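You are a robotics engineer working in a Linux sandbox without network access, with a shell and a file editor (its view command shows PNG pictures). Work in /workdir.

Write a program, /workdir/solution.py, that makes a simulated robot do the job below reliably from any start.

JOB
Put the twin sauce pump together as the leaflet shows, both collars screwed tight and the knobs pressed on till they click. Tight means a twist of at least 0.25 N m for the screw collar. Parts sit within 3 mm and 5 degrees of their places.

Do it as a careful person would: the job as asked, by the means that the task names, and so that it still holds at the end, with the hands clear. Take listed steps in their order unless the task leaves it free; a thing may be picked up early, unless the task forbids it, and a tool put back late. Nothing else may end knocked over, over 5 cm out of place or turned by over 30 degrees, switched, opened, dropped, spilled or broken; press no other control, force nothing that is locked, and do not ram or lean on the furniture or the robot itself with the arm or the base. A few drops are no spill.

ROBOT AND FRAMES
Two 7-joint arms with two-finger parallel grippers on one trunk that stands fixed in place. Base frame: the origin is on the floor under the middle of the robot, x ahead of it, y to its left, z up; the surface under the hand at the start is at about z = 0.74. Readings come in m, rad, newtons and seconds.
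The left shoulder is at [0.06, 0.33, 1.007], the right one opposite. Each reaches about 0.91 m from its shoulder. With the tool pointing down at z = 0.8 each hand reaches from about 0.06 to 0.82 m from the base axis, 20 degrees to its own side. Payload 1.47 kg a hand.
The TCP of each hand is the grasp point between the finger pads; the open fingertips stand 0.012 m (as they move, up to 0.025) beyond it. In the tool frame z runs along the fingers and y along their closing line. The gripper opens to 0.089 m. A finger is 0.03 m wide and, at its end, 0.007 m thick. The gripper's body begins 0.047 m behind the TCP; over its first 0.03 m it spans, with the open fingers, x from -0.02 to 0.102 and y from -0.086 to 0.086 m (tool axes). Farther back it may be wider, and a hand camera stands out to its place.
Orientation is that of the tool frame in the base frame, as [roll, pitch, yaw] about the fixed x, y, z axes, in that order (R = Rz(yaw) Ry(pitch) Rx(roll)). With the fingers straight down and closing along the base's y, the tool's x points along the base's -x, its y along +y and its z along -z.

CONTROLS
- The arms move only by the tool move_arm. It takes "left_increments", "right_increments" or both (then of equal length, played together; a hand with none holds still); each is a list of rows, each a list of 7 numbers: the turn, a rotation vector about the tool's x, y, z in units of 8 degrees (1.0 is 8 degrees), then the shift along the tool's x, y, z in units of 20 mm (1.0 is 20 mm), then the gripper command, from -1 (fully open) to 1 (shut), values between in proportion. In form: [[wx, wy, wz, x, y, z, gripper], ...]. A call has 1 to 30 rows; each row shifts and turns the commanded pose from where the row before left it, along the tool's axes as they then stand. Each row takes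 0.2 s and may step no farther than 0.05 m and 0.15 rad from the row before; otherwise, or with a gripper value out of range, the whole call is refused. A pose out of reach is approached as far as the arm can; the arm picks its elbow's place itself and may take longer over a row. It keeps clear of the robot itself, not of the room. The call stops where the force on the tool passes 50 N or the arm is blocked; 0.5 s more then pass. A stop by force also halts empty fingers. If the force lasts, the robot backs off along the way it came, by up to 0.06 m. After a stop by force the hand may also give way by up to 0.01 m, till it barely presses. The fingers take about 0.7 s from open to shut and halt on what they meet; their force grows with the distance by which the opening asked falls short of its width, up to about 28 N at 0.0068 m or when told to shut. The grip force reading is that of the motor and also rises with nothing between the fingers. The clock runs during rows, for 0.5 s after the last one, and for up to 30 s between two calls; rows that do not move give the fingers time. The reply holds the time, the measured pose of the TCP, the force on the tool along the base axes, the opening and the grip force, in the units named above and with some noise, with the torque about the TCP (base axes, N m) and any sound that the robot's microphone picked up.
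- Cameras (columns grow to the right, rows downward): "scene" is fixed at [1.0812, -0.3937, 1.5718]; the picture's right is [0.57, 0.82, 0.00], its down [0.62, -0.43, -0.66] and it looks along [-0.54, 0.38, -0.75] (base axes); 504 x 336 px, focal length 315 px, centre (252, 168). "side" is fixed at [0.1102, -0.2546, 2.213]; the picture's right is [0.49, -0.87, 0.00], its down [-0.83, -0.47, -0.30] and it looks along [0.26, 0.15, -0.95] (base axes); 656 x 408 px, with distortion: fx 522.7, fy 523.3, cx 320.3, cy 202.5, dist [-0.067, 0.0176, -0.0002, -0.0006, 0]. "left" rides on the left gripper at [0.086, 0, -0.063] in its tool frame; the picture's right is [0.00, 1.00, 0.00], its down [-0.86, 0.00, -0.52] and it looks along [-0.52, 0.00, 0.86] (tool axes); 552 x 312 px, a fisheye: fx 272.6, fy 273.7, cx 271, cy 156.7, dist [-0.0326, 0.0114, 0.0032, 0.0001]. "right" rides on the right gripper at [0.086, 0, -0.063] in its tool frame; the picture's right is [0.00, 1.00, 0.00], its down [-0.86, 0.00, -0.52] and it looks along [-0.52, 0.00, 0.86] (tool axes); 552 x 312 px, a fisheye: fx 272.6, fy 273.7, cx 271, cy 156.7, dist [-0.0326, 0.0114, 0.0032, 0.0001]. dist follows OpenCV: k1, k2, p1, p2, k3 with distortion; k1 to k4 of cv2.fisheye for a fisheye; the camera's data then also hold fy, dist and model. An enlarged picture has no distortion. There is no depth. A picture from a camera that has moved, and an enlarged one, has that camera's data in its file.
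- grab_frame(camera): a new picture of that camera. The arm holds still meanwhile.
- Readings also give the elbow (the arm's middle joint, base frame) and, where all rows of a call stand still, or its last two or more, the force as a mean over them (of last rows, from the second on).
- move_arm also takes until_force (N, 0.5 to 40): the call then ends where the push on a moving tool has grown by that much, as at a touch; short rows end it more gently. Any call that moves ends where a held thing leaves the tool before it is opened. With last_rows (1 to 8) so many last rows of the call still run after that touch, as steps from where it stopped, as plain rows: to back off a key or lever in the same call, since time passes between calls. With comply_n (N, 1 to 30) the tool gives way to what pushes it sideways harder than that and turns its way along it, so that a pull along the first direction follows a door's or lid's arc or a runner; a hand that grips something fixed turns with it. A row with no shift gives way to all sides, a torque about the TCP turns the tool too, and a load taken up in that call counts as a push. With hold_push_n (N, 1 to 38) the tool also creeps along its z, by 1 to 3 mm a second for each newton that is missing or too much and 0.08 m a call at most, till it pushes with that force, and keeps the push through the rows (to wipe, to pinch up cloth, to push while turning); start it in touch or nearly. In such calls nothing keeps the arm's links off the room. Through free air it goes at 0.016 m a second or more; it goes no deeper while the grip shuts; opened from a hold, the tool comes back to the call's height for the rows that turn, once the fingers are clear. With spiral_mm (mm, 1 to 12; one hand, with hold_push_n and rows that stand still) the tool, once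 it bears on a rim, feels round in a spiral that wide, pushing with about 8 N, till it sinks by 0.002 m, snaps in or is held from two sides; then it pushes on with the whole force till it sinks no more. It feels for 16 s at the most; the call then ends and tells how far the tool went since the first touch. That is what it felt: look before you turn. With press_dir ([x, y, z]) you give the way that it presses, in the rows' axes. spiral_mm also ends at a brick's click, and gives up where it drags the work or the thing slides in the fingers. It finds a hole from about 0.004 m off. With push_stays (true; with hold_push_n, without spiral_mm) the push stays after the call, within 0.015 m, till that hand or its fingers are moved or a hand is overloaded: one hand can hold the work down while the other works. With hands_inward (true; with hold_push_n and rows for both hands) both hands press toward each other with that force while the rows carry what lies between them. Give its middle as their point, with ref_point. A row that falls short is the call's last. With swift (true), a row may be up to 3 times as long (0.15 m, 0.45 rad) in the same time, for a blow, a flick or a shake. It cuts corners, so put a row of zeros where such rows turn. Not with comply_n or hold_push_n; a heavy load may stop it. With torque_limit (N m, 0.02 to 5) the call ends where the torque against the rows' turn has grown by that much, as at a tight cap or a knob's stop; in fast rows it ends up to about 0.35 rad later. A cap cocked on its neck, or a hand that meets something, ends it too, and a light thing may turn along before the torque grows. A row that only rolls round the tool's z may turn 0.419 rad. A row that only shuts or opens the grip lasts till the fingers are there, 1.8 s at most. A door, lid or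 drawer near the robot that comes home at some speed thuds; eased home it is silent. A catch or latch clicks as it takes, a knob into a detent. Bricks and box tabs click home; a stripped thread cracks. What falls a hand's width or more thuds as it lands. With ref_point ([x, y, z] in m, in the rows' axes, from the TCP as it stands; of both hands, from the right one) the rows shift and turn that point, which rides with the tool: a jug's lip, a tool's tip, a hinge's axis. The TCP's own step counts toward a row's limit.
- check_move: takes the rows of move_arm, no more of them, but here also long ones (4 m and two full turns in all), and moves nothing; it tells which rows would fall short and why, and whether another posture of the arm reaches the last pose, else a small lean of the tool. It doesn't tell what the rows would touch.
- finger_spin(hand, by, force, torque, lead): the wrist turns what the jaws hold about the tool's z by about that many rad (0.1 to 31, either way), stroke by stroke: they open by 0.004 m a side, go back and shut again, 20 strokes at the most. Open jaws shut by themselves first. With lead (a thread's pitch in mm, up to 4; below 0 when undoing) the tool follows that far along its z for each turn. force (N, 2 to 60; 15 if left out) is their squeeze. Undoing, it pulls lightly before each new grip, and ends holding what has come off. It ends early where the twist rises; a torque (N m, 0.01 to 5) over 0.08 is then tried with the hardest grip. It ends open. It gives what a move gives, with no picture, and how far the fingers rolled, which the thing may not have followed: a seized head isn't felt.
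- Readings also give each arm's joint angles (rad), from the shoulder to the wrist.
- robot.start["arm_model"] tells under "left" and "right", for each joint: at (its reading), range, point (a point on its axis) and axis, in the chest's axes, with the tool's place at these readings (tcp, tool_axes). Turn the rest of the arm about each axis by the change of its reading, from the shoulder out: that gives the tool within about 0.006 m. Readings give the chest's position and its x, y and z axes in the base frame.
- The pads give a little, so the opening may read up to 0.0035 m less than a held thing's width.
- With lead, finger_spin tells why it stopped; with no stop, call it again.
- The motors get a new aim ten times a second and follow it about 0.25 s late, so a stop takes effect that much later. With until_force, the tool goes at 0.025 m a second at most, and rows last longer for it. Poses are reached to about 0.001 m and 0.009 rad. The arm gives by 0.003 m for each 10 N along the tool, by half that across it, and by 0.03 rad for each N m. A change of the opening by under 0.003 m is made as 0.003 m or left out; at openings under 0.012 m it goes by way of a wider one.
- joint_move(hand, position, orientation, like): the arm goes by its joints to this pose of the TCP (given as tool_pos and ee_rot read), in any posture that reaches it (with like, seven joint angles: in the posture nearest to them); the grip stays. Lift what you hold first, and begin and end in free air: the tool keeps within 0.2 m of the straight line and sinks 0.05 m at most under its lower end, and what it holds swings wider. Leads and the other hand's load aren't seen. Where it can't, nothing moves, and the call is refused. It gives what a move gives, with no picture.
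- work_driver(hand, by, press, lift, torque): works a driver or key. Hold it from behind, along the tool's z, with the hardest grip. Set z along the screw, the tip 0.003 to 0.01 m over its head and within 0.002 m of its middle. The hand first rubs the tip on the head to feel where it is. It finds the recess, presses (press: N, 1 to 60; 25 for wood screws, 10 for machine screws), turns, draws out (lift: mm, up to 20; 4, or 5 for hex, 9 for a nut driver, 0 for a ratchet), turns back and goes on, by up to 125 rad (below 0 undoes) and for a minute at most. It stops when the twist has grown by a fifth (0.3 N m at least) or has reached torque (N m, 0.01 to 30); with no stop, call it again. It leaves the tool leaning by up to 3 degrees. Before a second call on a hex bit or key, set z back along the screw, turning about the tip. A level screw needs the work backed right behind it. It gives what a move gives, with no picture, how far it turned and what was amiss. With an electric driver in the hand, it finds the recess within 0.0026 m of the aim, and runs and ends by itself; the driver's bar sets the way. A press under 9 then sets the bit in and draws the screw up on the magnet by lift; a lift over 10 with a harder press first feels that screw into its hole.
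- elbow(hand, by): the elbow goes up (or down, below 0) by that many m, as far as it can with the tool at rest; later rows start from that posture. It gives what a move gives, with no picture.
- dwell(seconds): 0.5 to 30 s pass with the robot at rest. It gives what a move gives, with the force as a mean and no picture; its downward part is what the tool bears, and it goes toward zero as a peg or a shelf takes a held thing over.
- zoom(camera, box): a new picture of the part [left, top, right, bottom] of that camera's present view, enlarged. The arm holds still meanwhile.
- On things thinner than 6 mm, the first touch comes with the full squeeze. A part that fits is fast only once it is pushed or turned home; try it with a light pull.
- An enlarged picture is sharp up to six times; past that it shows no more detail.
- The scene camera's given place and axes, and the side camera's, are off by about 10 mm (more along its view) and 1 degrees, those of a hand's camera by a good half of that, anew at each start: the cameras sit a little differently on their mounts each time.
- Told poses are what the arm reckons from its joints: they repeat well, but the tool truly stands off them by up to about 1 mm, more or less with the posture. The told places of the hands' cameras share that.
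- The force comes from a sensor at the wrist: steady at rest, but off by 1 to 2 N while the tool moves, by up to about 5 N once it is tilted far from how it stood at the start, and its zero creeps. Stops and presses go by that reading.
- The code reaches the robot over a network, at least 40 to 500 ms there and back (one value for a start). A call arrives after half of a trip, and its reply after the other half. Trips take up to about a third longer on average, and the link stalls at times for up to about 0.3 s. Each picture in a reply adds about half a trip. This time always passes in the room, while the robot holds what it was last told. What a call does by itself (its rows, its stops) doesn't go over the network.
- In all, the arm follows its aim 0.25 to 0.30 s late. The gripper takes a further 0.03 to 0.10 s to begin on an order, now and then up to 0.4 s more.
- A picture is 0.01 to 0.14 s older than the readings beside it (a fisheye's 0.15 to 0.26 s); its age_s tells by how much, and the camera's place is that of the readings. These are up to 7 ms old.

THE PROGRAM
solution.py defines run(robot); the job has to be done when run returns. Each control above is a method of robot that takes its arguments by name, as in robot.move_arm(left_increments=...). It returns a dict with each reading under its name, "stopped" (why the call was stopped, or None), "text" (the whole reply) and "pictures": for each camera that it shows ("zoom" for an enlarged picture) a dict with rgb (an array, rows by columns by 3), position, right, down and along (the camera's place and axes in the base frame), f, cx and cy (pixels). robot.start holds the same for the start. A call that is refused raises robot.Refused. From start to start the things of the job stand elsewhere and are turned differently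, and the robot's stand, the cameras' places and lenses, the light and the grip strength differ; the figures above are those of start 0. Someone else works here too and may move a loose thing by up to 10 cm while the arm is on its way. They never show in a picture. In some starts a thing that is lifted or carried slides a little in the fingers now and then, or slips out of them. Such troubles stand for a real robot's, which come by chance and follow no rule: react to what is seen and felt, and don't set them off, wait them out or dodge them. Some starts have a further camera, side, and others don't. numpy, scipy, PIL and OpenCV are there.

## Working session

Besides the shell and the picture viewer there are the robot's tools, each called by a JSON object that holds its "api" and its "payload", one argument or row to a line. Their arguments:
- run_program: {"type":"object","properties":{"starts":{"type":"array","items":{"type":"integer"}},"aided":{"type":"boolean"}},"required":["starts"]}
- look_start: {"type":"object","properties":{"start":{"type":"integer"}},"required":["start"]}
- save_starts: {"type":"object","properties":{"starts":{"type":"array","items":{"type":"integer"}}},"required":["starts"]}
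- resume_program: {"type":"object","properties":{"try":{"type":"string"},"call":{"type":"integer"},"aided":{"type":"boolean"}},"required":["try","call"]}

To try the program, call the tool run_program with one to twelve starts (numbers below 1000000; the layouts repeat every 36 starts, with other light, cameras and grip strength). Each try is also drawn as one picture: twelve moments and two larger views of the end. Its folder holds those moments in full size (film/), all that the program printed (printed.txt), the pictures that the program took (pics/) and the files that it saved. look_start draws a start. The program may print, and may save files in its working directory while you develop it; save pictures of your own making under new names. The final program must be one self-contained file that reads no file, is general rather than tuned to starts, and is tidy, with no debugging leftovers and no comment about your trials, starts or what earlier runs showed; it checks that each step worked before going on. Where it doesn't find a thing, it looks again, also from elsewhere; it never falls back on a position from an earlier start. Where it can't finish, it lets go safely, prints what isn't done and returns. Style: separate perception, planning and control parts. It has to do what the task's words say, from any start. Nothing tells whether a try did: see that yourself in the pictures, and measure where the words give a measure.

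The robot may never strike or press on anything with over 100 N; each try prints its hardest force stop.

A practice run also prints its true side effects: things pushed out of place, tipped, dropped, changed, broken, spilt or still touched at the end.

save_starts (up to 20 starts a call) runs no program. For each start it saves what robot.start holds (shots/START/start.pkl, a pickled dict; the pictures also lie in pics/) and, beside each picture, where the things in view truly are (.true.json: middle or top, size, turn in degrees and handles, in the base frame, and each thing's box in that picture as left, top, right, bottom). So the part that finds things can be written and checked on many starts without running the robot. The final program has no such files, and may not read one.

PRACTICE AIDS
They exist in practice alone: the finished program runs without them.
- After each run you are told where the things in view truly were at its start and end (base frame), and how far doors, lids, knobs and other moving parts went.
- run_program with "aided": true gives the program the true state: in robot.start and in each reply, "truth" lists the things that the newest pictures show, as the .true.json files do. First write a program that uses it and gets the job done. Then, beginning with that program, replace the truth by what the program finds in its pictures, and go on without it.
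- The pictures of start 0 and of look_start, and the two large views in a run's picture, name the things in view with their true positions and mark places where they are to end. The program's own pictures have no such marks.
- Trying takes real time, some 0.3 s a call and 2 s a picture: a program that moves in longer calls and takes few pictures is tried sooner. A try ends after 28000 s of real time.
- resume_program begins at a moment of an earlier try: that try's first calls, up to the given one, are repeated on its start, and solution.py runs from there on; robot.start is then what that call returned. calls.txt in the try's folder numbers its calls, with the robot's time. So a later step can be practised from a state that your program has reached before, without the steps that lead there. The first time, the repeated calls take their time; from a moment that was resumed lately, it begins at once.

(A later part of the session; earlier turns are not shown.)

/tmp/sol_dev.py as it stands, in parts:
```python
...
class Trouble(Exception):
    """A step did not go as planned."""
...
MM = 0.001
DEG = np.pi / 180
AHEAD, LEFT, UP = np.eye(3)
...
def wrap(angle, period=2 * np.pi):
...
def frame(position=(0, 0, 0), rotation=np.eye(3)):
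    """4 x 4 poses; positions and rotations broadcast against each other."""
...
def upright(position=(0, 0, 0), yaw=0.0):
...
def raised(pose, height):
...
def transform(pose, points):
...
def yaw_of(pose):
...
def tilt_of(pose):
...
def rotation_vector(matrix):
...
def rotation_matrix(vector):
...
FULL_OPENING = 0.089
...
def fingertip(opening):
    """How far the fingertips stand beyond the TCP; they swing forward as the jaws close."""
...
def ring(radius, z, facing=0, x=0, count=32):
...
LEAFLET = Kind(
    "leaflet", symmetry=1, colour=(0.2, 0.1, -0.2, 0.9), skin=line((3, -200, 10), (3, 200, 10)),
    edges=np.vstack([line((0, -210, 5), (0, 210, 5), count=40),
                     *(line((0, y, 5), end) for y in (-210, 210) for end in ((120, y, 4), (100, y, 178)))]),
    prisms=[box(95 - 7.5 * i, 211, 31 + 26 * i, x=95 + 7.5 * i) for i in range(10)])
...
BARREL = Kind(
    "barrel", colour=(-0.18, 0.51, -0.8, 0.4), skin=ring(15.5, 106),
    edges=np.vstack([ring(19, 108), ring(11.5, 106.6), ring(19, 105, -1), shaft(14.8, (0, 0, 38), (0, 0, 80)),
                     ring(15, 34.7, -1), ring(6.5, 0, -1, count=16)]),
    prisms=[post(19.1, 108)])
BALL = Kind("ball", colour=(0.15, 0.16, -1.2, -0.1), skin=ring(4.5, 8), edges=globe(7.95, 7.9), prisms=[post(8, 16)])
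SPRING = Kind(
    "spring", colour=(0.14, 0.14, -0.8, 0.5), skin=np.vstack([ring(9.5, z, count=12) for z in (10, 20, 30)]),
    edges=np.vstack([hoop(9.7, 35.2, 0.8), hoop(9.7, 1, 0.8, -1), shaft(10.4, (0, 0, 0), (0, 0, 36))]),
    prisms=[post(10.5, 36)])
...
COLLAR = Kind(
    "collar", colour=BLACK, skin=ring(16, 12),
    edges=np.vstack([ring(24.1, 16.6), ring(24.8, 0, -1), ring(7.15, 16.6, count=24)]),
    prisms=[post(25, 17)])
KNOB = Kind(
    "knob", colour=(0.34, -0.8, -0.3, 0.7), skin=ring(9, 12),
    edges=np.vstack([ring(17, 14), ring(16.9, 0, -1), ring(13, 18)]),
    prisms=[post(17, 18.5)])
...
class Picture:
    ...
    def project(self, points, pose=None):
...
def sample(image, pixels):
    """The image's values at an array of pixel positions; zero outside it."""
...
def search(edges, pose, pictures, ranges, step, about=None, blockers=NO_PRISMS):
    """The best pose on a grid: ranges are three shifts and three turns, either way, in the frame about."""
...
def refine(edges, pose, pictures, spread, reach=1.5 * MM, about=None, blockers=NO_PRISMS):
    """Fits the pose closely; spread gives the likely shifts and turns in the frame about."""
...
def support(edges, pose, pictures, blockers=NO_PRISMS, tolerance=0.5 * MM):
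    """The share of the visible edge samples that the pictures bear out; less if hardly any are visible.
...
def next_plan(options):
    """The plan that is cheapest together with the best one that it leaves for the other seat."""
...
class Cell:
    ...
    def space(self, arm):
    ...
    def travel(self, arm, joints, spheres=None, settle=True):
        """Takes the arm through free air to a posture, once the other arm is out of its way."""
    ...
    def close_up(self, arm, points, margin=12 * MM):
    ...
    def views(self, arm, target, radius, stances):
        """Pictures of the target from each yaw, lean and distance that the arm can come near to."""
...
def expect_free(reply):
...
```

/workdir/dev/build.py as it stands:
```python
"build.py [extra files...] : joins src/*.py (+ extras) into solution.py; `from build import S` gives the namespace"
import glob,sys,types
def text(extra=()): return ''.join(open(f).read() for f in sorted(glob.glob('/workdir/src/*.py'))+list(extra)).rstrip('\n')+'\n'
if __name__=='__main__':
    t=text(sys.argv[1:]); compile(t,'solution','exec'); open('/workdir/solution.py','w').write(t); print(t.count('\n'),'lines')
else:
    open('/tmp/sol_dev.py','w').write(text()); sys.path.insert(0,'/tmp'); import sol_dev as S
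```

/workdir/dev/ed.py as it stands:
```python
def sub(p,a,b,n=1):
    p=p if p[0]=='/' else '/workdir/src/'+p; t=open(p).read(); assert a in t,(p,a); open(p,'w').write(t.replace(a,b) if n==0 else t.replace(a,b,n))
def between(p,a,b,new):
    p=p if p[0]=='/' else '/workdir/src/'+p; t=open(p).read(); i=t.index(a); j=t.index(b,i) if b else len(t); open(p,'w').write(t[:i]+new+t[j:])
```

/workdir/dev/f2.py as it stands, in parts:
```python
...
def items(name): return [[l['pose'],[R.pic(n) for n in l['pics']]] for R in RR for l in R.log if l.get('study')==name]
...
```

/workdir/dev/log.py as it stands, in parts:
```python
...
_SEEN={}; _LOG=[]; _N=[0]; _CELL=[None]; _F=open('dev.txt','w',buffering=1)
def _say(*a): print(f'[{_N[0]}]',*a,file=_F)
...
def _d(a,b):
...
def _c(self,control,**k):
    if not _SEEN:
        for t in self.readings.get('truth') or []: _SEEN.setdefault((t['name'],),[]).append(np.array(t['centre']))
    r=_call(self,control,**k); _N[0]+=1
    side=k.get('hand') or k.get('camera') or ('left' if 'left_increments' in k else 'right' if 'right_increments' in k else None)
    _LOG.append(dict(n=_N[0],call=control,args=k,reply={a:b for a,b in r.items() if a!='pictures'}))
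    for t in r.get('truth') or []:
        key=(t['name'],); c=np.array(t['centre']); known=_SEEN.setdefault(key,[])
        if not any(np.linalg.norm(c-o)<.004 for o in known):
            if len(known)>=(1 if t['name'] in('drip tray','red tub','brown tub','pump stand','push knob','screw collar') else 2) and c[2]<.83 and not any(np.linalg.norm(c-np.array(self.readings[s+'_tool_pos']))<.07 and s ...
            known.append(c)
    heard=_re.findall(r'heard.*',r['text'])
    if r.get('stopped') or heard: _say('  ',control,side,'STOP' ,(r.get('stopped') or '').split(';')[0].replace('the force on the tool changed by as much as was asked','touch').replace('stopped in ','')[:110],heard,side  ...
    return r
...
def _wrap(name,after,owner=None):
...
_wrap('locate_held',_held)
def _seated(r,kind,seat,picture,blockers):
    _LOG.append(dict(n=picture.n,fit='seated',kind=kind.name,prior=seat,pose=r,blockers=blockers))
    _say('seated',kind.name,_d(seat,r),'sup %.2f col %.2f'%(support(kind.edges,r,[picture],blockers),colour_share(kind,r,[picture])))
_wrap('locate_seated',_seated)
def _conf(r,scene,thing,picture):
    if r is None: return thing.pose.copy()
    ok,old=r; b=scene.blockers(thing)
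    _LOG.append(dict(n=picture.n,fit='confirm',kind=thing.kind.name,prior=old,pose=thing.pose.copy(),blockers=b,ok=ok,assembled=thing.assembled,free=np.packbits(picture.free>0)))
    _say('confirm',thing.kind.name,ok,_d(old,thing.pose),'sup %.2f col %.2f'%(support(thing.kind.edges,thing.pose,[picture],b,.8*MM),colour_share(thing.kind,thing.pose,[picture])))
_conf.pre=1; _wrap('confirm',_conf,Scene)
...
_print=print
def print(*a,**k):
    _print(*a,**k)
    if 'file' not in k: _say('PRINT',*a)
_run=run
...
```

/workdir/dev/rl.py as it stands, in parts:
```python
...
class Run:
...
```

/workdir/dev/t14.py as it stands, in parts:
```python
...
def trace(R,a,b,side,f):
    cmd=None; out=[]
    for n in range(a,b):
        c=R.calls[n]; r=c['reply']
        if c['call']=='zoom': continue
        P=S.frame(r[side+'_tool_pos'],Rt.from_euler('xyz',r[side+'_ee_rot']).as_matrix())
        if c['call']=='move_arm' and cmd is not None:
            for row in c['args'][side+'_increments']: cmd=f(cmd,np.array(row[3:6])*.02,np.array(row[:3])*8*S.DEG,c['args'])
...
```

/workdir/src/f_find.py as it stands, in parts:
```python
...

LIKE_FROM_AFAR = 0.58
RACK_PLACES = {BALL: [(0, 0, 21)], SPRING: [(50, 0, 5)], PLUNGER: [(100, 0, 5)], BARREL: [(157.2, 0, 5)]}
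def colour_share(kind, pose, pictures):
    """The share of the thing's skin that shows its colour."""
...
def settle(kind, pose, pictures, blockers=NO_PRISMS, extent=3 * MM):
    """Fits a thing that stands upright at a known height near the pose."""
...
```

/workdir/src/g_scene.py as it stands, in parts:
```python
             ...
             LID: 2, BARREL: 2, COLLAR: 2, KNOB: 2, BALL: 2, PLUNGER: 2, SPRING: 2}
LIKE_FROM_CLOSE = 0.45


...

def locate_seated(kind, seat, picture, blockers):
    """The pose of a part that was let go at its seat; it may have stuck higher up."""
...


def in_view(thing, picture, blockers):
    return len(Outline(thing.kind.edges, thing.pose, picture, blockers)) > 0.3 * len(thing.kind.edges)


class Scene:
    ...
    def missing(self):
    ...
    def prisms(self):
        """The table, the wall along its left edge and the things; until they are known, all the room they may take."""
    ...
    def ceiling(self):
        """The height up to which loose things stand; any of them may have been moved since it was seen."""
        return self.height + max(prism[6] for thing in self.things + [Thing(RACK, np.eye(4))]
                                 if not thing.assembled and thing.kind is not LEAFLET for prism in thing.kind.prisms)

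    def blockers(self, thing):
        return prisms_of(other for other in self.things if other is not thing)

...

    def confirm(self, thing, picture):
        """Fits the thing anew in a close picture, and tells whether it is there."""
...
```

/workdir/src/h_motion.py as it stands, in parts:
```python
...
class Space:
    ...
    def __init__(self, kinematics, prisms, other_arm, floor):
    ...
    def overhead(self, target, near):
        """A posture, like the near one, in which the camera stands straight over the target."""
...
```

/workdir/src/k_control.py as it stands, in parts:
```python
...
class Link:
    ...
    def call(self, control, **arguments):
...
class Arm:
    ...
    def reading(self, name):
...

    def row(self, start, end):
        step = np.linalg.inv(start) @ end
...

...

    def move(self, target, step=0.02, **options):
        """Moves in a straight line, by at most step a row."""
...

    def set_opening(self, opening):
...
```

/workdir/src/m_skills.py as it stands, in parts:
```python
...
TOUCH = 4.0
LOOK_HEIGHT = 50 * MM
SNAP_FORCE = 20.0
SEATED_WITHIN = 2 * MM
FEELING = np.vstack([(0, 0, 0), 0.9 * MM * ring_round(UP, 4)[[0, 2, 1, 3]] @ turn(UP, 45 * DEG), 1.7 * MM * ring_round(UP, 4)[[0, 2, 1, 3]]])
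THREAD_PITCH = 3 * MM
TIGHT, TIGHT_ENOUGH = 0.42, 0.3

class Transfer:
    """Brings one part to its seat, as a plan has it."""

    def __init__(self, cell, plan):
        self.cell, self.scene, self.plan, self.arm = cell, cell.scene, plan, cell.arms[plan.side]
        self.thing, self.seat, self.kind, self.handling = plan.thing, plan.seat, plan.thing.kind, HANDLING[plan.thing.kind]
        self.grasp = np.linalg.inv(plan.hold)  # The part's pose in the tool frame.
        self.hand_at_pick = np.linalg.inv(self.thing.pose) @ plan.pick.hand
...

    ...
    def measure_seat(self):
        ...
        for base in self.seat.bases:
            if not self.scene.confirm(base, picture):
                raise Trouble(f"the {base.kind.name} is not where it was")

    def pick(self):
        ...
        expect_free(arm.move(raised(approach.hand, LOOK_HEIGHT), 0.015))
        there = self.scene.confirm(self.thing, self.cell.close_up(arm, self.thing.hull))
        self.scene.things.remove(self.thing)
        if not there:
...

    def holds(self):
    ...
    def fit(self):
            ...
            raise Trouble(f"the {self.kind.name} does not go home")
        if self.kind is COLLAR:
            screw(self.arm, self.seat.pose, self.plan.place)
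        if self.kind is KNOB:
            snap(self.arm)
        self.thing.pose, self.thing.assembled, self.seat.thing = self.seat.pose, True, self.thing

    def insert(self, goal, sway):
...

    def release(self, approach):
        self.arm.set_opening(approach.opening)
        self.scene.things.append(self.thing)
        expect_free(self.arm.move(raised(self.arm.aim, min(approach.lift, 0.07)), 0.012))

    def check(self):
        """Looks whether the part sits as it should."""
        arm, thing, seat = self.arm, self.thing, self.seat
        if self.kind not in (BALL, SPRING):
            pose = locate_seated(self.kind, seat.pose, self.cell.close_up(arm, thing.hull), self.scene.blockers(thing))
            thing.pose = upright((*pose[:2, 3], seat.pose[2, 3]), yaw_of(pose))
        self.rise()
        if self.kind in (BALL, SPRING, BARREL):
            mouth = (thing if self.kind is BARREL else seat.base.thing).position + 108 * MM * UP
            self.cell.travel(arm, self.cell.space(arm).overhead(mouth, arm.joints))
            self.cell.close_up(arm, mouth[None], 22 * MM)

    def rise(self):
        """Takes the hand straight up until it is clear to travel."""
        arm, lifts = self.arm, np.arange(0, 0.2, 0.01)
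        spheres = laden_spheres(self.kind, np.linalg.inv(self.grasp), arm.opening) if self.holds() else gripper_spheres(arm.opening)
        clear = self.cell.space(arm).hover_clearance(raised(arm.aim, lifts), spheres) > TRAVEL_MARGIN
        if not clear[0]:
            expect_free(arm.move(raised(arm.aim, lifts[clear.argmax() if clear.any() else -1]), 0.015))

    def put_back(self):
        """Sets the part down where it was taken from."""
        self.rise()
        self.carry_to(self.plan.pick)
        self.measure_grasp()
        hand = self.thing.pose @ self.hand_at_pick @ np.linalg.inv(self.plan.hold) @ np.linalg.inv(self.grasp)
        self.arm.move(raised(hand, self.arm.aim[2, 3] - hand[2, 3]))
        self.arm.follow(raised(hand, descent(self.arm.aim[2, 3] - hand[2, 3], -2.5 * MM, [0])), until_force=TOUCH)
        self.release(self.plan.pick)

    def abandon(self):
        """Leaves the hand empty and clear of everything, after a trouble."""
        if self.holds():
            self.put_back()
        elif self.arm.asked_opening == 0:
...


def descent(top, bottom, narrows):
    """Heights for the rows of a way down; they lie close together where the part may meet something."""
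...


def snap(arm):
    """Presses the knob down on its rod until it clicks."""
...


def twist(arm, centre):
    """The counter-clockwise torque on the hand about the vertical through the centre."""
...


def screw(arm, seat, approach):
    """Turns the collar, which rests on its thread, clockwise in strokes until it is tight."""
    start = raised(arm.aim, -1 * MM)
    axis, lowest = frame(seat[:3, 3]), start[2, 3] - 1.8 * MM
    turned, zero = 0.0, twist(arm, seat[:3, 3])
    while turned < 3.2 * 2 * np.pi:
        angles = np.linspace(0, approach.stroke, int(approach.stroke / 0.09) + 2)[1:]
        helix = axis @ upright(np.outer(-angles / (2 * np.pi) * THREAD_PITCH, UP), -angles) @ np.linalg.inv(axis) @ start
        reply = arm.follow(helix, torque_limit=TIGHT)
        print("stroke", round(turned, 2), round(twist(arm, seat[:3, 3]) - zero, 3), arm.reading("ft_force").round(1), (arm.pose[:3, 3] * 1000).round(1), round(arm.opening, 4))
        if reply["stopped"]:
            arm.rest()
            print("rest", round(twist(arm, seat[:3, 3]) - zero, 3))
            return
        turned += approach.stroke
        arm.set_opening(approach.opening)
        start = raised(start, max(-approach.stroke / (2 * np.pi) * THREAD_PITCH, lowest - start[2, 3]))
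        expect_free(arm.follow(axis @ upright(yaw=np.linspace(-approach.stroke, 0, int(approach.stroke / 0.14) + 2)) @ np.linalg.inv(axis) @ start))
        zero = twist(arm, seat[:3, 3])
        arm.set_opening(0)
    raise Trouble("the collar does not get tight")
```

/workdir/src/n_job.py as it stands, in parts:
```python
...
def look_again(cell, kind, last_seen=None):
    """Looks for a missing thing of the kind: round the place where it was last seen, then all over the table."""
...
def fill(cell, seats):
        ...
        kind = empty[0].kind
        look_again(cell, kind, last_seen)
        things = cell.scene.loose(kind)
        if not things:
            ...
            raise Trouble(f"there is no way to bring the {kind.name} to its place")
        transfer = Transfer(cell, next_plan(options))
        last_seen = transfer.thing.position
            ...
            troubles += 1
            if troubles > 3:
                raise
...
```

```bash
cd /workdir/dev; python3 - <<'EOF'
from ed import *
sub('f_find.py','LIKE_FROM_AFAR = 0.58','LIKE_FROM_AFAR = 0.55')
# ---- rows
between('k_control.py','    def row(','    def move(','''    def rows(self, poses):
        """Rows that lead through the poses, and where they end. The robot takes shifts in whole tenths of a millimetre."""
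        rows, aim, grip = [], self.aim, np.clip(1 - 2 * self.asked_opening / FULL_OPENING, -1, 1)
        for pose in poses:
            step = np.linalg.inv(aim) @ pose
            rotation, shift = np.round(rotation_vector(step[:3, :3]), 4), np.round(step[:3, 3], 4)
            rows.append(np.r_[rotation / (8 * DEG), shift / 0.02, grip].tolist())
            aim = aim @ frame(shift, rotation_matrix(rotation))
        return rows, aim

    def follow(self, poses, **options):
        """Moves through the poses, one a row, and returns the last reply; a stop ends the move."""
        for first in range(0, len(poses), 30):
            rows, aim = self.rows(poses[first:first + 30])
            reply = self.link.call("move_arm", **{f"{self.side}_increments": rows}, **options)
            self.aim = self.pose if reply["stopped"] else aim
            if reply["stopped"]:
                break
        return reply

''')
# ---- perception
sub('g_scene.py','''LIKE_FROM_CLOSE = 0.45
''','''CLEAR_SUPPORT, FAINT_SUPPORT = 0.48, 0.3
''')
between('g_scene.py','def locate_seated','def in_view','''def locate_seated(kind, seat, pictures, blockers):
    """The pose of a part that was let go at its seat, where it may have stuck higher up; or None."""
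    spin = 2 * DEG * (kind.symmetry > 0)
    stuck = search(kind.edges, raised(seat, 4 * MM), pictures, (3 * MM, 3 * MM, 8 * MM, 0, 0, spin), 0.8 * MM, blockers=blockers)
    spread = (1 * MM, 1 * MM, 1 * MM, 1 * DEG, 1 * DEG, spin)
    fits = [refine(kind.edges, pose, pictures, spread, blockers=blockers) for pose in (seat, stuck)]
    ratings = [support(kind.edges, pose, pictures, blockers, 0.8 * MM) for pose in fits]
    return fits[int(ratings[1] > ratings[0] + 0.08)] if max(ratings) > FAINT_SUPPORT else None


def lies_in_barrel(kind, barrel, picture):
    """Judged from overhead: the ball gleams where the dark inlet was, and the spring's top coil is bright."""
    pose = settle(BARREL, barrel.pose, [picture])

    def colour(radius, z):
        return sample(picture.rgb, picture.project(transform(pose, ring(radius, z)[:, :3]))).mean(0)

    if kind is BALL:
        return colour(1, 48)[1] > 0.85 * colour(5.5, 48)[1]
    return colour(9.7, 87.2)[0] > 0.55 * colour(15.5, 108)[0]


''')
between('g_scene.py','    def confirm(','','''    def confirm(self, thing, picture, least_support):
        """Fits the thing anew in a close picture, and tells whether it is there."""
        blockers = self.blockers(thing)
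        pose = settle(thing.kind, thing.pose, [picture], blockers, 3 * MM if thing.assembled else 6 * MM)
        there = support(thing.kind.edges, pose, [picture], blockers, 0.8 * MM) > least_support
        if there:
            thing.pose = pose
        return there


''')
between('g_scene.py','        return self.height + max(prism[6]','\n    def blockers','''        loose = [thing for thing in self.things if not thing.assembled and thing.kind is not LEAFLET]
        return self.height + max((prism[6] for thing in loose for prism in thing.kind.prisms), default=0)
''')
# ---- skills
sub('m_skills.py','TIGHT, TIGHT_ENOUGH = 0.42, 0.3','TIGHT, TIGHT_ENOUGH = 0.38, 0.31')
sub('m_skills.py','SNAP_FORCE = 20.0\n','GRIP_PRESS, TIP_PRESS = 20.0, 36.0\nCHECK_VIEWS = ((30, 10, 0.24), (130, 10, 0.24), (220, 10, 0.24))\n')
sub('m_skills.py','def __init__(self, cell, plan):','def __init__(self, cell, plan, just_seen):')
sub('m_skills.py','''        self.grasp = np.linalg.inv(plan.hold) ''','''        self.least_support = FAINT_SUPPORT if just_seen else CLEAR_SUPPORT
        self.grasp = np.linalg.inv(plan.hold) ''')
sub('m_skills.py','''            if not self.scene.confirm(base, picture):
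                raise Trouble(f"the {base.kind.name} is not where it was")
''','''            self.scene.confirm(base, picture, FAINT_SUPPORT)
''')
sub('m_skills.py','self.cell.close_up(arm, self.thing.hull))\n        self.scene.things.remove','self.cell.close_up(arm, self.thing.hull), self.least_support)\n        self.scene.things.remove')
sub('m_skills.py','''            snap(self.arm)
        self.thing.pose, self.thing.assembled, self.seat.thing = self.seat.pose, True, self.thing
''','''            snap(self.arm, self.seat.pose, self.plan.place)
''')
between('m_skills.py','    def release(','    def rise(','''    def release(self, approach):
        self.arm.set_opening(approach.opening)
        expect_free(self.arm.move(raised(self.arm.aim, 0.06), 0.012))

    def check(self):
        """Looks whether the part sits as it should, and notes where it is."""
        thing, seat = self.thing, self.seat
        thing.pose, thing.assembled = seat.pose, True
        self.scene.things.append(thing)
        pose = self.look_into_barrel() if self.kind in (BALL, SPRING) else self.look_at_seat()
        if pose is None:
            self.scene.things.remove(thing)
            raise Trouble(f"the {self.kind.name} is not in its place")
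        if not sits(pose, seat.pose):
            thing.pose, thing.assembled = upright(pose[:3, 3], yaw_of(pose)), self.kind is COLLAR
            raise Trouble(f"the {self.kind.name} does not sit right")
        thing.pose, seat.thing = upright((*pose[:2, 3], seat.pose[2, 3]), yaw_of(pose)), thing

    def look_at_seat(self):
        blockers, hull = self.scene.blockers(self.thing), self.thing.hull
        pose = locate_seated(self.kind, self.seat.pose, [self.cell.close_up(self.arm, hull)], blockers)
        self.rise()
        if pose is None or not sits(pose, self.seat.pose):
            pictures = self.cell.views(self.arm, hull.mean(0), 0.6 * np.ptp(hull, axis=0).max() + 0.01, CHECK_VIEWS)
            pose = locate_seated(self.kind, self.seat.pose, pictures, blockers)
        return pose

    def look_into_barrel(self):
        barrel = self.seat.base.thing
        mouth = barrel.position + BARREL.prisms[0][6] * UP
        self.rise()
        self.cell.travel(self.arm, self.cell.space(self.arm).overhead(mouth, self.arm.joints))
        return self.seat.pose if lies_in_barrel(self.kind, barrel, self.cell.close_up(self.arm, mouth[None], 22 * MM)) else None

''')
sub('m_skills.py','''def descent(''','''def sits(pose, seat):
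    return np.linalg.norm((pose - seat)[:3, 3]) < 3.5 * MM and tilt_of(pose) < 3.5 * DEG


def descent(''')
between('m_skills.py','def snap(','def twist','''def press(arm, force):
    """Presses straight down, harder step by step, until a click is heard or the force is reached. Tells whether it clicked."""
    start = arm.reading("ft_force")[2]
    for _ in range(int(force / 2)):
        reply = arm.follow(raised(arm.aim, -np.array([1, 2, 3, 3]) * MM))
        print("press", (arm.pose[:3, 3] * 1000).round(1), arm.reading("ft_force").round(1))
        if "snap" in reply["text"] or "click" in reply["text"]:
            return True
        if arm.reading("ft_force")[2] - start > force:
            break
    return False


def snap(arm, seat, approach):
    """Presses the knob on its rod until it clicks: in the grip, and if that is too weak, with the shut fingertips."""
    held = arm.aim
    clicked = press(arm, GRIP_PRESS)
    arm.move(held, 0.004)
    if not clicked:
        arm.set_opening(approach.opening)
        arm.move(raised(held, 0.04))
        arm.set_opening(0)
        tip = transform(frame(rotation=held[:3, :3]), np.array([(-13 * MM * np.sign(np.round(held[2, 0], 1)), 0, fingertip(0))]))[0]
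        over_knob = frame(seat[:3, 3] + KNOB.prisms[0][6] * UP - tip, held[:3, :3])
        arm.move(raised(over_knob, 8 * MM))
        arm.move(raised(over_knob, -3 * MM), 0.0015, until_force=TOUCH)
        clicked = press(arm, TIP_PRESS)
        arm.move(raised(over_knob, 8 * MM), 0.004)
    if not clicked:
        raise Trouble("the knob does not click")


''')
between('m_skills.py','def screw(','','''def screw(arm, seat, approach):
    """Turns the collar, which rests on its thread, clockwise in strokes until it proves tight in two grips running."""
    centre, start = seat[:3, 3], raised(arm.aim, -0.5 * MM)
    lowest = start[2, 3] - 1.8 * MM

    def turned(angles, pitch=0.0):
        return frame(centre) @ upright(np.outer(-angles / (2 * np.pi) * pitch, UP), -angles) @ frame(-centre) @ start

    total, was_tight, zero = 0.0, False, twist(arm, centre)
    while total < 3.2 * 2 * np.pi:
        pace = 0.09 if total + approach.stroke < 1.9 * 2 * np.pi and not was_tight else 0.05
        reply = arm.follow(turned(np.arange(approach.stroke, 0, -pace)[::-1], THREAD_PITCH), torque_limit=TIGHT)
        angle = wrap(yaw_of(start) - yaw_of(arm.aim))
        tight = "torque" in (reply["stopped"] or "") or twist(arm, centre) - zero > TIGHT_ENOUGH
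        print("stroke", round(angle, 2), tight, round(twist(arm, centre) - zero, 3), arm.reading("ft_force").round(1), (arm.pose[:3, 3] * 1000).round(1), round(arm.opening, 4))
        if tight and was_tight:
            return
        total, was_tight = total + max(angle, 0.3), tight
        arm.set_opening(approach.opening)
        start = raised(start, max(-angle / (2 * np.pi) * THREAD_PITCH, lowest - start[2, 3]))
        expect_free(arm.follow(turned(np.linspace(angle, 0, int(abs(angle) / 0.14) + 2))))
        zero = twist(arm, centre)
        arm.set_opening(0)
    raise Trouble("the collar does not get tight")


''')
sub('n_job.py','transfer = Transfer(cell, next_plan(options))','transfer = Transfer(cell, next_plan(options), just_seen)')
sub('n_job.py','''        look_again(cell, kind, last_seen)
        things''','''        just_seen = kind in cell.scene.missing()
        look_again(cell, kind, last_seen)
        things''')
L='/workdir/dev/log.py'
between(L,'def _seated(','_wrap(\'locate_seated','''def _seated(r,kind,seat,pictures,blockers):
    _LOG.append(dict(n=pictures[-1].n,fit='seated',kind=kind.name,prior=seat,pose=seat if r is None else r,blockers=blockers))
    _say('seated',kind.name,len(pictures),None if r is None else _d(seat,r)+' sup %.2f'%support(kind.edges,r,pictures,blockers,.8*MM))
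''')
sub(L,'def _conf(r,scene,thing,picture):','def _conf(r,scene,thing,picture,least):')
sub(L,",free=np.packbits(picture.free>0))",")")
sub(L,"'sup %.2f col %.2f'%(support(thing.kind.edges,thing.pose,[picture],b,.8*MM),colour_share(thing.kind,thing.pose,[picture])))","'sup %.2f'%support(thing.kind.edges,thing.pose,[picture],b,.8*MM))\n_wrap('lies_in_barrel',lambda r,kind,b,p:_say('inbarrel',kind.name,r))")
sub(L," and c[2]<.83 and not any("," and c[2]<.83 and np.linalg.norm((c-_SEEN[('pump stand',)][0])[:2])>.1 and not any(")
sub(L,'''def print(*a,**k):
    _print(*a,**k)
''','''def print(*a,**k):
    if 'file' in k or a[0] not in('stroke','press'): _print(*a,**k)
''')
EOF
python3 build.py log.py; grep -n "def overhead" -A10 ../src/h_motion.py | tail -3
```

```text
1757 lines
128-        return joints[cost.argmin(), 0] if np.isfinite(cost.min()) else None
129-
130-
```

```bash
cd /workdir/dev; python3 - <<'EOF'
from ed import *
sub('m_skills.py','''        thing.pose, thing.assembled = seat.pose, True
''','''        thing.pose, thing.assembled, seat.thing = seat.pose, True, thing
''')
sub('m_skills.py','''            self.scene.things.remove(thing)
            raise Trouble(f"the {self.kind.name} is not in''','''            self.scene.things.remove(thing)
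            seat.thing = None
            raise Trouble(f"the {self.kind.name} is not in''')
sub('m_skills.py','thing.pose, thing.assembled = upright(pose[:3, 3], yaw_of(pose)), self.kind is COLLAR','thing.pose, thing.assembled, seat.thing = upright(pose[:3, 3], yaw_of(pose)), False, None')
sub('m_skills.py','thing.pose, seat.thing = upright((*pose[:2, 3], seat.pose[2, 3]), yaw_of(pose)), thing','thing.pose = upright((*pose[:2, 3], seat.pose[2, 3]), yaw_of(pose))')
sub('m_skills.py','''        if self.kind is COLLAR:
            screw''','''        self.fastened = self.kind in (COLLAR, KNOB)
        if self.kind is COLLAR:
            screw''')
sub('m_skills.py','''        self.grasp = np.linalg.inv(plan.hold) ''','''        self.fastened = False
        self.grasp = np.linalg.inv(plan.hold) ''')
sub('m_skills.py','''        if self.holds():
            self.put_back()''','''        if self.holds() and not self.fastened:
            self.put_back()''')
sub('n_job.py','if troubles > 3:','if troubles > 3 or transfer.fastened:')
EOF
python3 build.py log.py
cat > dv.sh <<'EOF'
#!/bin/bash
# dv.sh RUN_START [grep pattern] : compact dev log
cut -c1-190 /workdir/runs/${1/_/_start}/dev.txt | sed 's/, /,/g; s/move_arm //; s/ ([a-z]* hand)//; s/\.0\([],]\)/\1/g; s/-0\([],]\)/0\1/g' | grep -E "${2:-.}"
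EOF
chmod +x dv.sh
```

```text
1760 lines
```

{"api": "run_program", "payload": {
  "starts": [0,6,22,9,14,3],
  "aided": true
}}

```text
start 0: the program ran to its end; ended at 356 s after 139 calls; force stops 0; side effects: none; picture: runs/020_start0/film.png
truly, at the start (base frame, m): pump stand middle [0.576, -0.006, 0.762], turned -88.0 degrees; drip tray middle [0.377, 0.013, 0.749], turned -82.0 degrees; red tub middle [0.592, -0.203, 0.787], turned -93.0 degrees; spout lid middle [0.652, 0.417, 0.756], turned -174.0 degrees; pump barrel middle [0.507, 0.419, 0.794], turned 127.0 degrees; valve ball middle [0.385, 0.211, 0.768], turned -90.0 degrees; spring middle [0.379, 0.467, 0.758], turned -167.0 degrees; plunger middle [0.335, 0.274, 0.777], turned 161.0 degrees; brown tub middle [0.558, 0.19, 0.787], turned -74.0 degrees; spout lid middle [0.638, -0.31, 0.756], turned 89.0 degrees; pump barrel middle [0.753, -0.405, 0.794], turned -5.0 degrees; valve ball middle [0.385, -0.166, 0.768], turned -90.0 degrees; spring middle [0.344, -0.126, 0.758], turned -46.0 degrees; plunger middle [0.503, -0.386, 0.777], turned 109.0 degrees; screw collar middle [0.539, 0.287, 0.748], turned -9.0 degrees; push knob middle [0.471, 0.308, 0.749], turned 17.0 degrees
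truly, at the end (base frame, m): pump stand middle [0.576, -0.006, 0.762], turned -88.0 degrees; drip tray middle [0.514, -0.009, 0.763], turned 92.0 degrees; red tub middle [0.592, -0.203, 0.787], turned -93.0 degrees; spout lid middle [0.652, 0.417, 0.756], turned -174.0 degrees; pump barrel middle [0.507, 0.419, 0.794], turned 127.0 degrees; valve ball middle [0.385, 0.211, 0.768], turned -90.0 degrees; spring middle [0.379, 0.467, 0.758], turned -167.0 degrees; plunger middle [0.335, 0.274, 0.777], turned 161.0 degrees; brown tub middle [0.558, 0.19, 0.787], turned -74.0 degrees; spout lid middle [0.638, -0.31, 0.756], turned 89.0 degrees; pump barrel middle [0.753, -0.405, 0.794], turned -5.0 degrees; valve ball middle [0.385, -0.166, 0.768], turned -90.0 degrees; spring middle [0.344, -0.126, 0.758], turned -46.0 degrees; plunger middle [0.503, -0.386, 0.777], turned 109.0 degrees; screw collar middle [0.539, 0.287, 0.748], turned -9.0 degrees; push knob middle [0.471, 0.308, 0.749], turned 17.0 degrees
Trouble: a free move was stopped: stopped (right hand): the held thing left the tool; the commanded pose is now the measured one
Not done: no drip tray was found

start 6: the program ran to its end; ended at 350 s after 176 calls; force stops 0; side effects: none; picture: runs/020_start6/film.png
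truly, at the start (base frame, m): pump stand middle [0.54, 0.005, 0.762], turned -90.0 degrees; drip tray middle [0.372, 0.026, 0.749], turned -95.0 degrees; red tub middle [0.645, -0.221, 0.787], turned -174.0 degrees; spout lid middle [0.794, 0.414, 0.756], turned 107.0 degrees; pump barrel middle [0.403, 0.393, 0.794], turned 141.0 degrees; valve ball middle [0.352, 0.253, 0.768], turned -96.0 degrees; spring middle [0.556, 0.329, 0.758], turned -35.0 degrees; plunger middle [0.399, 0.195, 0.777], turned 149.0 degrees; brown tub middle [0.633, 0.213, 0.787], turned -16.0 degrees; spout lid middle [0.705, -0.349, 0.756], turned -99.0 degrees; pump barrel middle [0.331, -0.206, 0.794], turned -98.0 degrees; valve ball middle [0.385, -0.165, 0.768], turned -90.0 degrees; spring middle [0.548, -0.153, 0.758], turned -101.0 degrees; plunger middle [0.496, -0.281, 0.777], turned 71.0 degrees; screw collar middle [0.529, 0.221, 0.748], turned -20.0 degrees; push knob middle [0.66, 0.373, 0.749], turned -169.0 degrees
truly, at the end (base frame, m): pump stand middle [0.54, 0.005, 0.762], turned -90.0 degrees; drip tray middle [0.476, 0.006, 0.761], turned 91.0 degrees; red tub middle [0.596, 0.035, 0.831], turned 102.0 degrees; spout lid middle [0.794, 0.414, 0.756], turned 107.0 degrees; pump barrel middle [0.403, 0.393, 0.794], turned 141.0 degrees; valve ball middle [0.352, 0.253, 0.768], turned -96.0 degrees; spring middle [0.556, 0.329, 0.758], turned -35.0 degrees; plunger middle [0.399, 0.195, 0.777], turned 149.0 degrees; brown tub middle [0.633, 0.213, 0.787], turned -16.0 degrees; spout lid middle [0.705, -0.349, 0.756], turned -99.0 degrees; pump barrel middle [0.331, -0.206, 0.794], turned -98.0 degrees; valve ball middle [0.385, -0.165, 0.768], turned -90.0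 degrees; spring middle [0.548, -0.153, 0.758], turned -101.0 degrees; plunger middle [0.496, -0.281, 0.777], turned 71.0 degrees; screw collar middle [0.529, 0.221, 0.748], turned -20.0 degrees; push knob middle [0.66, 0.373, 0.749], turned -169.0 degrees
Trouble: a free move was stopped: stopped (right hand): the held thing left the tool; the commanded pose is now the measured one
Not done: no red tub was found

start 22: the program ran to its end; ended at 792 s after 410 calls; force stops 0; side effects: none; picture: runs/020_start22/film.png
truly, at the start (base frame, m): pump stand middle [0.7, 0.014, 0.762], turned -92.0 degrees; drip tray middle [0.509, 0.002, 0.749], turned -73.0 degrees; red tub middle [0.752, -0.193, 0.787], turned -162.0 degrees; spout lid middle [0.755, 0.393, 0.756], turned -49.0 degrees; pump barrel middle [0.462, 0.484, 0.794], turned -119.0 degrees; valve ball middle [0.481, 0.209, 0.768], turned -92.0 degrees; spring middle [0.463, 0.153, 0.758], turned -92.0 degrees; plunger middle [0.64, 0.354, 0.777], turned -101.0 degrees; brown tub middle [0.682, 0.241, 0.787], turned -17.0 degrees; spout lid middle [0.674, -0.322, 0.756], turned -92.0 degrees; pump barrel middle [0.834, -0.351, 0.794], turned 11.0 degrees; valve ball middle [0.479, -0.141, 0.768], turned -98.0 degrees; spring middle [0.56, -0.461, 0.758], turned 58.0 degrees; plunger middle [0.616, -0.225, 0.777], turned 20.0 degrees; screw collar middle [0.561, 0.22, 0.748], turned -178.0 degrees; push knob middle [0.563, 0.426, 0.749], turned -24.0 degrees
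truly, at the end (base frame, m): pump stand middle [0.7, 0.014, 0.762], turned -92.0 degrees; drip tray middle [0.637, 0.015, 0.761], turned 88.0 degrees; red tub middle [0.743, 0.072, 0.799], turned 179.0 degrees; spout lid middle [0.711, 0.072, 0.857], turned -91.0 degrees; pump barrel middle [0.743, 0.071, 0.823], turned 99.0 degrees; valve ball middle [0.74, -0.047, 0.812], turned -174.0 degrees; spring middle [0.744, 0.072, 0.839], turned 161.0 degrees; plunger middle [0.64, 0.354, 0.777], turned -101.0 degrees; brown tub middle [0.74, -0.047, 0.799], turned -91.0 degrees; spout lid middle [0.708, -0.047, 0.857], turned -91.0 degrees; pump barrel middle [0.74, -0.048, 0.823], turned 50.0 degrees; valve ball middle [0.743, 0.071, 0.812], turned -167.0 degrees; spring middle [0.739, -0.049, 0.839], turned -18.0 degrees; plunger middle [0.616, -0.225, 0.777], turned 20.0 degrees; screw collar middle [0.561, 0.22, 0.748], turned -178.0 degrees; push knob middle [0.563, 0.426, 0.749], turned -24.0 degrees
Trouble: the spring is not in its place
Not done: no spring was found

start 9: the program ran to its end; ended at 1068 s after 515 calls; force stops 0; side effects: none; picture: runs/020_start9/film.png
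truly, at the start (base frame, m): pump stand middle [0.656, 0.049, 0.762], turned -88.0 degrees; drip tray middle [0.493, 0.026, 0.749], turned -90.0 degrees; red tub middle [0.692, -0.19, 0.787], turned 88.0 degrees; spout lid middle [0.799, 0.467, 0.756], turned -159.0 degrees; pump barrel middle [0.459, 0.356, 0.794], turned 32.0 degrees; valve ball middle [0.501, 0.274, 0.768], turned -86.0 degrees; spring middle [0.427, 0.02, 0.758], turned 103.0 degrees; plunger middle [0.521, 0.215, 0.777], turned 103.0 degrees; brown tub middle [0.638, 0.471, 0.787], turned 61.0 degrees; spout lid middle [0.761, -0.382, 0.756], turned -24.0 degrees; pump barrel middle [0.587, -0.375, 0.794], turned 41.0 degrees; valve ball middle [0.468, -0.136, 0.768], turned -86.0 degrees; spring middle [0.616, -0.457, 0.758], turned -41.0 degrees; plunger middle [0.567, -0.141, 0.777], turned 167.0 degrees; screw collar middle [0.76, 0.244, 0.748], turned -5.0 degrees; push knob middle [0.58, 0.331, 0.749], turned -28.0 degrees
truly, at the end (base frame, m): pump stand middle [0.656, 0.049, 0.762], turned -88.0 degrees; drip tray middle [0.593, 0.047, 0.761], turned 92.0 degrees; red tub middle [0.696, 0.112, 0.799], turned -178.0 degrees; spout lid middle [0.663, 0.111, 0.857], turned -88.0 degrees; pump barrel middle [0.696, 0.113, 0.823], turned -132.0 degrees; valve ball middle [0.703, -0.008, 0.812], turned -100.0 degrees; spring middle [0.695, 0.113, 0.839], turned -17.0 degrees; plunger middle [0.523, 0.165, 0.749], turned -168.0 degrees; brown tub middle [0.702, -0.009, 0.799], turned -88.0 degrees; spout lid middle [0.67, -0.009, 0.857], turned -88.0 degrees; pump barrel middle [0.703, -0.009, 0.823], turned -60.0 degrees; valve ball middle [0.696, 0.113, 0.812], turned -160.0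 degrees; spring middle [0.703, -0.009, 0.839], turned -122.0 degrees; plunger middle [0.696, 0.113, 0.894], turned -179.0 degrees; screw collar middle [0.76, 0.244, 0.748], turned -5.0 degrees; push knob middle [0.58, 0.331, 0.749], turned -28.0 degrees
Trouble: the ball is not where it was
Trouble: a free move was stopped: stopped in row 5 (right hand): the held thing left the tool; the commanded pose is now the measured one
Trouble: a free move was stopped: stopped in row 9 (left hand): the held thing left the tool; the commanded pose is now the measured one
Not done: no plunger was found

start 14: the program ran to its end; ended at 1035 s after 527 calls; force stops 0; side effects: none; picture: runs/020_start14/film.png
truly, at the start (base frame, m): pump stand middle [0.62, 0.038, 0.762], turned -176.0 degrees; drip tray middle [0.44, -0.027, 0.749], turned -90.0 degrees; red tub middle [0.691, -0.284, 0.787], turned 15.0 degrees; spout lid middle [0.69, 0.413, 0.756], turned -173.0 degrees; pump barrel middle [0.58, 0.223, 0.794], turned -144.0 degrees; valve ball middle [0.404, 0.146, 0.768], turned -91.0 degrees; spring middle [0.409, 0.099, 0.758], turned -21.0 degrees; plunger middle [0.486, 0.227, 0.777], turned -132.0 degrees; brown tub middle [0.814, 0.256, 0.787], turned -176.0 degrees; spout lid middle [0.718, -0.459, 0.756], turned -16.0 degrees; pump barrel middle [0.54, -0.448, 0.794], turned 24.0 degrees; valve ball middle [0.418, -0.261, 0.768], turned -75.0 degrees; spring middle [0.525, -0.31, 0.758], turned 86.0 degrees; plunger middle [0.457, -0.169, 0.777], turned 146.0 degrees; screw collar middle [0.557, 0.314, 0.748], turned 128.0 degrees; push knob middle [0.46, 0.408, 0.749], turned 180.0 degrees
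truly, at the end (base frame, m): pump stand middle [0.62, 0.038, 0.762], turned -176.0 degrees; drip tray middle [0.616, 0.101, 0.761], turned 3.0 degrees; red tub middle [0.682, -0.001, 0.799], turned 2.0 degrees; spout lid middle [0.681, 0.032, 0.857], turned -178.0 degrees; pump barrel middle [0.564, -0.007, 0.823], turned 74.0 degrees; valve ball middle [0.682, -0.001, 0.812], turned 161.0 degrees; spring middle [0.681, -0.001, 0.839], turned -172.0 degrees; plunger middle [0.681, -0.001, 0.894], turned 119.0 degrees; brown tub middle [0.564, -0.007, 0.799], turned -177.0 degrees; spout lid middle [0.562, 0.026, 0.857], turned -178.0 degrees; pump barrel middle [0.682, -0.001, 0.823], turned -109.0 degrees; valve ball middle [0.564, -0.006, 0.812], turned -177.0 degrees; spring middle [0.564, -0.007, 0.839], turned -72.0 degrees; plunger middle [0.564, -0.007, 0.894], turned -21.0 degrees; screw collar middle [0.563, -0.007, 0.871], turned -32.0 degrees; push knob middle [0.681, -0.001, 0.932], turned 52.0 degrees
Trouble: the knob is not where it was

start 3: the program ran to its end; ended at 822 s after 437 calls; force stops 0; side effects: none; picture: runs/020_start3/film.png
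truly, at the start (base frame, m): pump stand middle [0.579, -0.001, 0.762], turned -88.0 degrees; drip tray middle [0.378, 0.029, 0.749], turned -83.0 degrees; red tub middle [0.668, -0.233, 0.787], turned 8.0 degrees; spout lid middle [0.745, 0.359, 0.756], turned -104.0 degrees; pump barrel middle [0.327, 0.18, 0.794], turned 34.0 degrees; valve ball middle [0.388, 0.171, 0.768], turned -91.0 degrees; spring middle [0.373, 0.387, 0.758], turned 41.0 degrees; plunger middle [0.342, 0.252, 0.777], turned -55.0 degrees; brown tub middle [0.588, 0.233, 0.787], turned -172.0 degrees; spout lid middle [0.701, -0.408, 0.756], turned -153.0 degrees; pump barrel middle [0.538, -0.405, 0.794], turned -102.0 degrees; valve ball middle [0.358, -0.208, 0.768], turned -82.0 degrees; spring middle [0.433, -0.253, 0.758], turned -166.0 degrees; plunger middle [0.478, -0.193, 0.777], turned -146.0 degrees; screw collar middle [0.483, 0.195, 0.748], turned -117.0 degrees; push knob middle [0.717, 0.256, 0.749], turned 132.0 degrees
truly, at the end (base frame, m): pump stand middle [0.579, -0.001, 0.762], turned -88.0 degrees; drip tray middle [0.516, -0.003, 0.761], turned 92.0 degrees; red tub middle [0.62, 0.061, 0.799], turned -88.0 degrees; spout lid middle [0.588, 0.059, 0.857], turned -87.0 degrees; pump barrel middle [0.62, 0.06, 0.823], turned -91.0 degrees; valve ball middle [0.625, -0.059, 0.812], turned 91.0 degrees; spring middle [0.62, 0.06, 0.839], turned 22.0 degrees; plunger middle [0.342, 0.252, 0.777], turned -55.0 degrees; brown tub middle [0.624, -0.06, 0.799], turned 2.0 degrees; spout lid middle [0.592, -0.061, 0.857], turned -88.0 degrees; pump barrel middle [0.625, -0.058, 0.823], turned -153.0 degrees; valve ball middle [0.621, 0.06, 0.812], turned 91.0 degrees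; spring middle [0.624, -0.057, 0.839], turned 133.0 degrees; plunger middle [0.478, -0.193, 0.777], turned -146.0 degrees; screw collar middle [0.483, 0.195, 0.748], turned -117.0 degrees; push knob middle [0.717, 0.256, 0.749], turned 132.0 degrees
Trouble: a free move was stopped: stopped in row 9 (right hand): the held thing left the tool; the commanded pose is now the measured one
Trouble: the spring is not in its place
Not done: no spring was found
```

```bash
cd /workdir/dev; cat > slips.py <<'EOF'
from rl import *
import sys
for name in sys.argv[1:]:
    R=Run(name.replace('_','_start')); C=R.calls; grabs=0
    for n,c in C.items():
        r=c['reply']
        rows=c['args'].get('left_increments') or c['args'].get('right_increments'); side=c['args'].get('hand') or ('left' if 'left_increments' in c['args'] else 'right')
        if rows and len(rows)==1 and rows[0][6]==1 and n>1 and C[n-1]['call']=='move_arm' and 'until_force' in C[n-1]['args']: g=n; grabs+=1
        if 'left the tool' in (r.get('stopped') or ''):
            p0=np.array(C[g]['reply'][side+'_tool_pos']); p=np.array(r[side+'_tool_pos'])
            print(name,'grab#',grabs,'w %.0f'%(1000*C[g]['reply'][side+'_opening']),'call',n,c['call'],'t since grip %.1f'%(r['clock']-C[g]['reply']['clock']),'moved',((p-p0)*1000).round(),[(C[m]['call'][:5],round(C[m]['reply']['clock']-C[g]['reply']['clock'],1)) for m in range(g+1,n)],r['stopped'][:20],[l for l in r['text'].split('\n') if 'heard' in l])
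    print(name,'grabs',grabs)
EOF
python3 slips.py 016_0 020_0 020_6 020_9 020_3 020_22 020_14; for r in 020_0 020_6 020_9 020_3 020_14; do echo == $r; ./dv.sh $r "TRUTH|Trouble|inbarrel.*False"; done;  ./dv.sh 020_14 "press|stroke|heard|snap"
```

```text
016_0 grab# 1 w 54 call 73 move_arm t since grip 2.3 moved [ 1.  0. 49.] [] stopped in row 5 (ri []
016_0 grab# 5 w 42 call 148 move_arm t since grip 1.9 moved [ 1.  0. 56.] [] stopped in row 5 (le []
016_0 grabs 6
020_0 grab# 1 w 54 call 88 joint_move t since grip 8.7 moved [135. -22. 147.] [('move_', 3.4)] stopped (right hand) ['heard: thud']
020_0 grabs 1
020_6 grab# 2 w 3 call 125 joint_move t since grip 6.0 moved [-94. 229. 148.] [('move_', 3.0)] stopped (right hand) ['heard: thud']
020_6 grabs 2
020_9 grab# 11 w 21 call 351 move_arm t since grip 1.7 moved [-0.  0. 47.] [] stopped in row 5 (ri []
020_9 grab# 13 w 12 call 396 move_arm t since grip 2.5 moved [ 0.  0. 94.] [] stopped in row 9 (le []
020_9 grabs 14
020_3 grab# 4 w 42 call 150 move_arm t since grip 2.3 moved [-0.  0. 94.] [] stopped in row 9 (ri []
020_3 grabs 12
020_22 grabs 11
020_14 grabs 17
== 020_0
[88] PRINT Trouble: a free move was stopped: stopped: the held thing left the tool; the commanded pose is now the measured one
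== 020_6
[125] PRINT Trouble: a free move was stopped: stopped: the held thing left the tool; the commanded pose is now the measured one
== 020_9
[279] PRINT Trouble: the ball is not where it was
[351] PRINT Trouble: a free move was stopped: stopped in row 5: the held thing left the tool; the commanded pose is now the measured one
[396]   TRUTH new plunger [522,176,767] 132.0 [22,22,75]
[396] PRINT Trouble: a free move was stopped: stopped in row 9: the held thing left the tool; the commanded pose is now the measured one
[397]   TRUTH new plunger [523,165,749] -168.0 [22,22,75]
== 020_3
[150] PRINT Trouble: a free move was stopped: stopped in row 9: the held thing left the tool; the commanded pose is now the measured one
[314] inbarrel spring False
[314] PRINT Trouble: the spring is not in its place
== 020_14
[463] PRINT Trouble: the knob is not where it was
[378] PRINT stroke 2.62 False 0.039 [ 0.5 -0.4  2.3] [563.5  -4.3 893.6] 0.0497
[382] PRINT stroke 2.62 False 0.029 [ 0.7 -1.   3.6] [563.3  -4.9 892.3] 0.0497
[386] PRINT stroke 2.62 False 0.02 [ 0.3 -0.3 -0.1] [563.4  -5.1 891.2] 0.0497
[390] PRINT stroke 2.62 False 0.009 [ 1.3 -0.3 -0.2] [563.4  -4.6 891.6] 0.0497
[395] PRINT stroke 2.42 True -0.03 [ 0.9  0.5 -0.4] [564.5  -4.3 891.4] 0.0484
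[399] PRINT stroke 0.04 True -0.028 [ 1.3  0.3 -0.1] [562.7  -6.  893. ] 0.0501
[423] PRINT stroke 1.92 False 0.001 [-1.3 -0.6  3.4] [ 6.814e+02 -5.000e-01  8.978e+02] 0.0497
[427] PRINT stroke 1.92 False -0.021 [-0.2  0.2  2.3] [681.9  -1.2 896.8] 0.0497
[431] PRINT stroke 1.92 False -0.009 [-0.9 -0.6  0.9] [682.   -1.2 895.9] 0.0501
[435] PRINT stroke 1.92 False 0.03 [ 0.1 -1.4  1.5] [682.1  -1.1 895.6] 0.0497
[439] PRINT stroke 1.92 False -0.031 [ 0.7 -1.   0.7] [681.9  -1.  896. ] 0.0497
[443] PRINT stroke 1.92 False 0.02 [-0.7 -1.1  2.6] [682.2  -1.  895.7] 0.0501
[447] PRINT stroke 1.27 True -0.07 [0.8 0.6 0.9] [682.1  -1.5 895.6] 0.0491
[451] PRINT stroke 0.01 True -0.008 [1.2 2.  0.7] [682.4  -1.3 897.1] 0.0501
[490] PRINT press [565.2  -7.1 950.4] [-1.5 -0.1  6.6]
[491] PRINT press [565.3  -7.3 950.2] [-1.6  0.   9. ]
[492] PRINT press [565.9  -6.8 950.1] [-2.6 -0.6 12.4]
[493] PRINT press [566.4  -6.3 949.9] [-2.6 -1.2 16.2]
[494]    right STOP  ['heard: snap'] ([566.8,-6.4,948.8],[-3.2,-1.6,18.6],[-0.2,0.09,-0.03],34.1)
[494] PRINT press [566.8  -6.4 948.8] [-3.2 -1.6 18.6]
[517] PRINT press [6.795e+02 5.000e-01 9.543e+02] [-0.1  0.   4.2]
[518] PRINT press [6.795e+02 3.000e-01 9.542e+02] [-0.2  0.   7.2]
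[519] PRINT press [679.7  -0.  954. ] [-0.4  0.2 10. ]
[520] PRINT press [ 6.808e+02 -6.000e-01  9.539e+02] [-1.   0.7 12.9]
[521] PRINT press [ 6.812e+02 -9.000e-01  9.535e+02] [-0.7  0.9 15.1]
[522]    left STOP  ['heard: snap'] ([681.4,0,952.6],[-1,1.4,17],[0.07,0.05,-0.02],34.1)
[522] PRINT press [681.4  -0.  952.6] [-1.   1.4 17. ]
```

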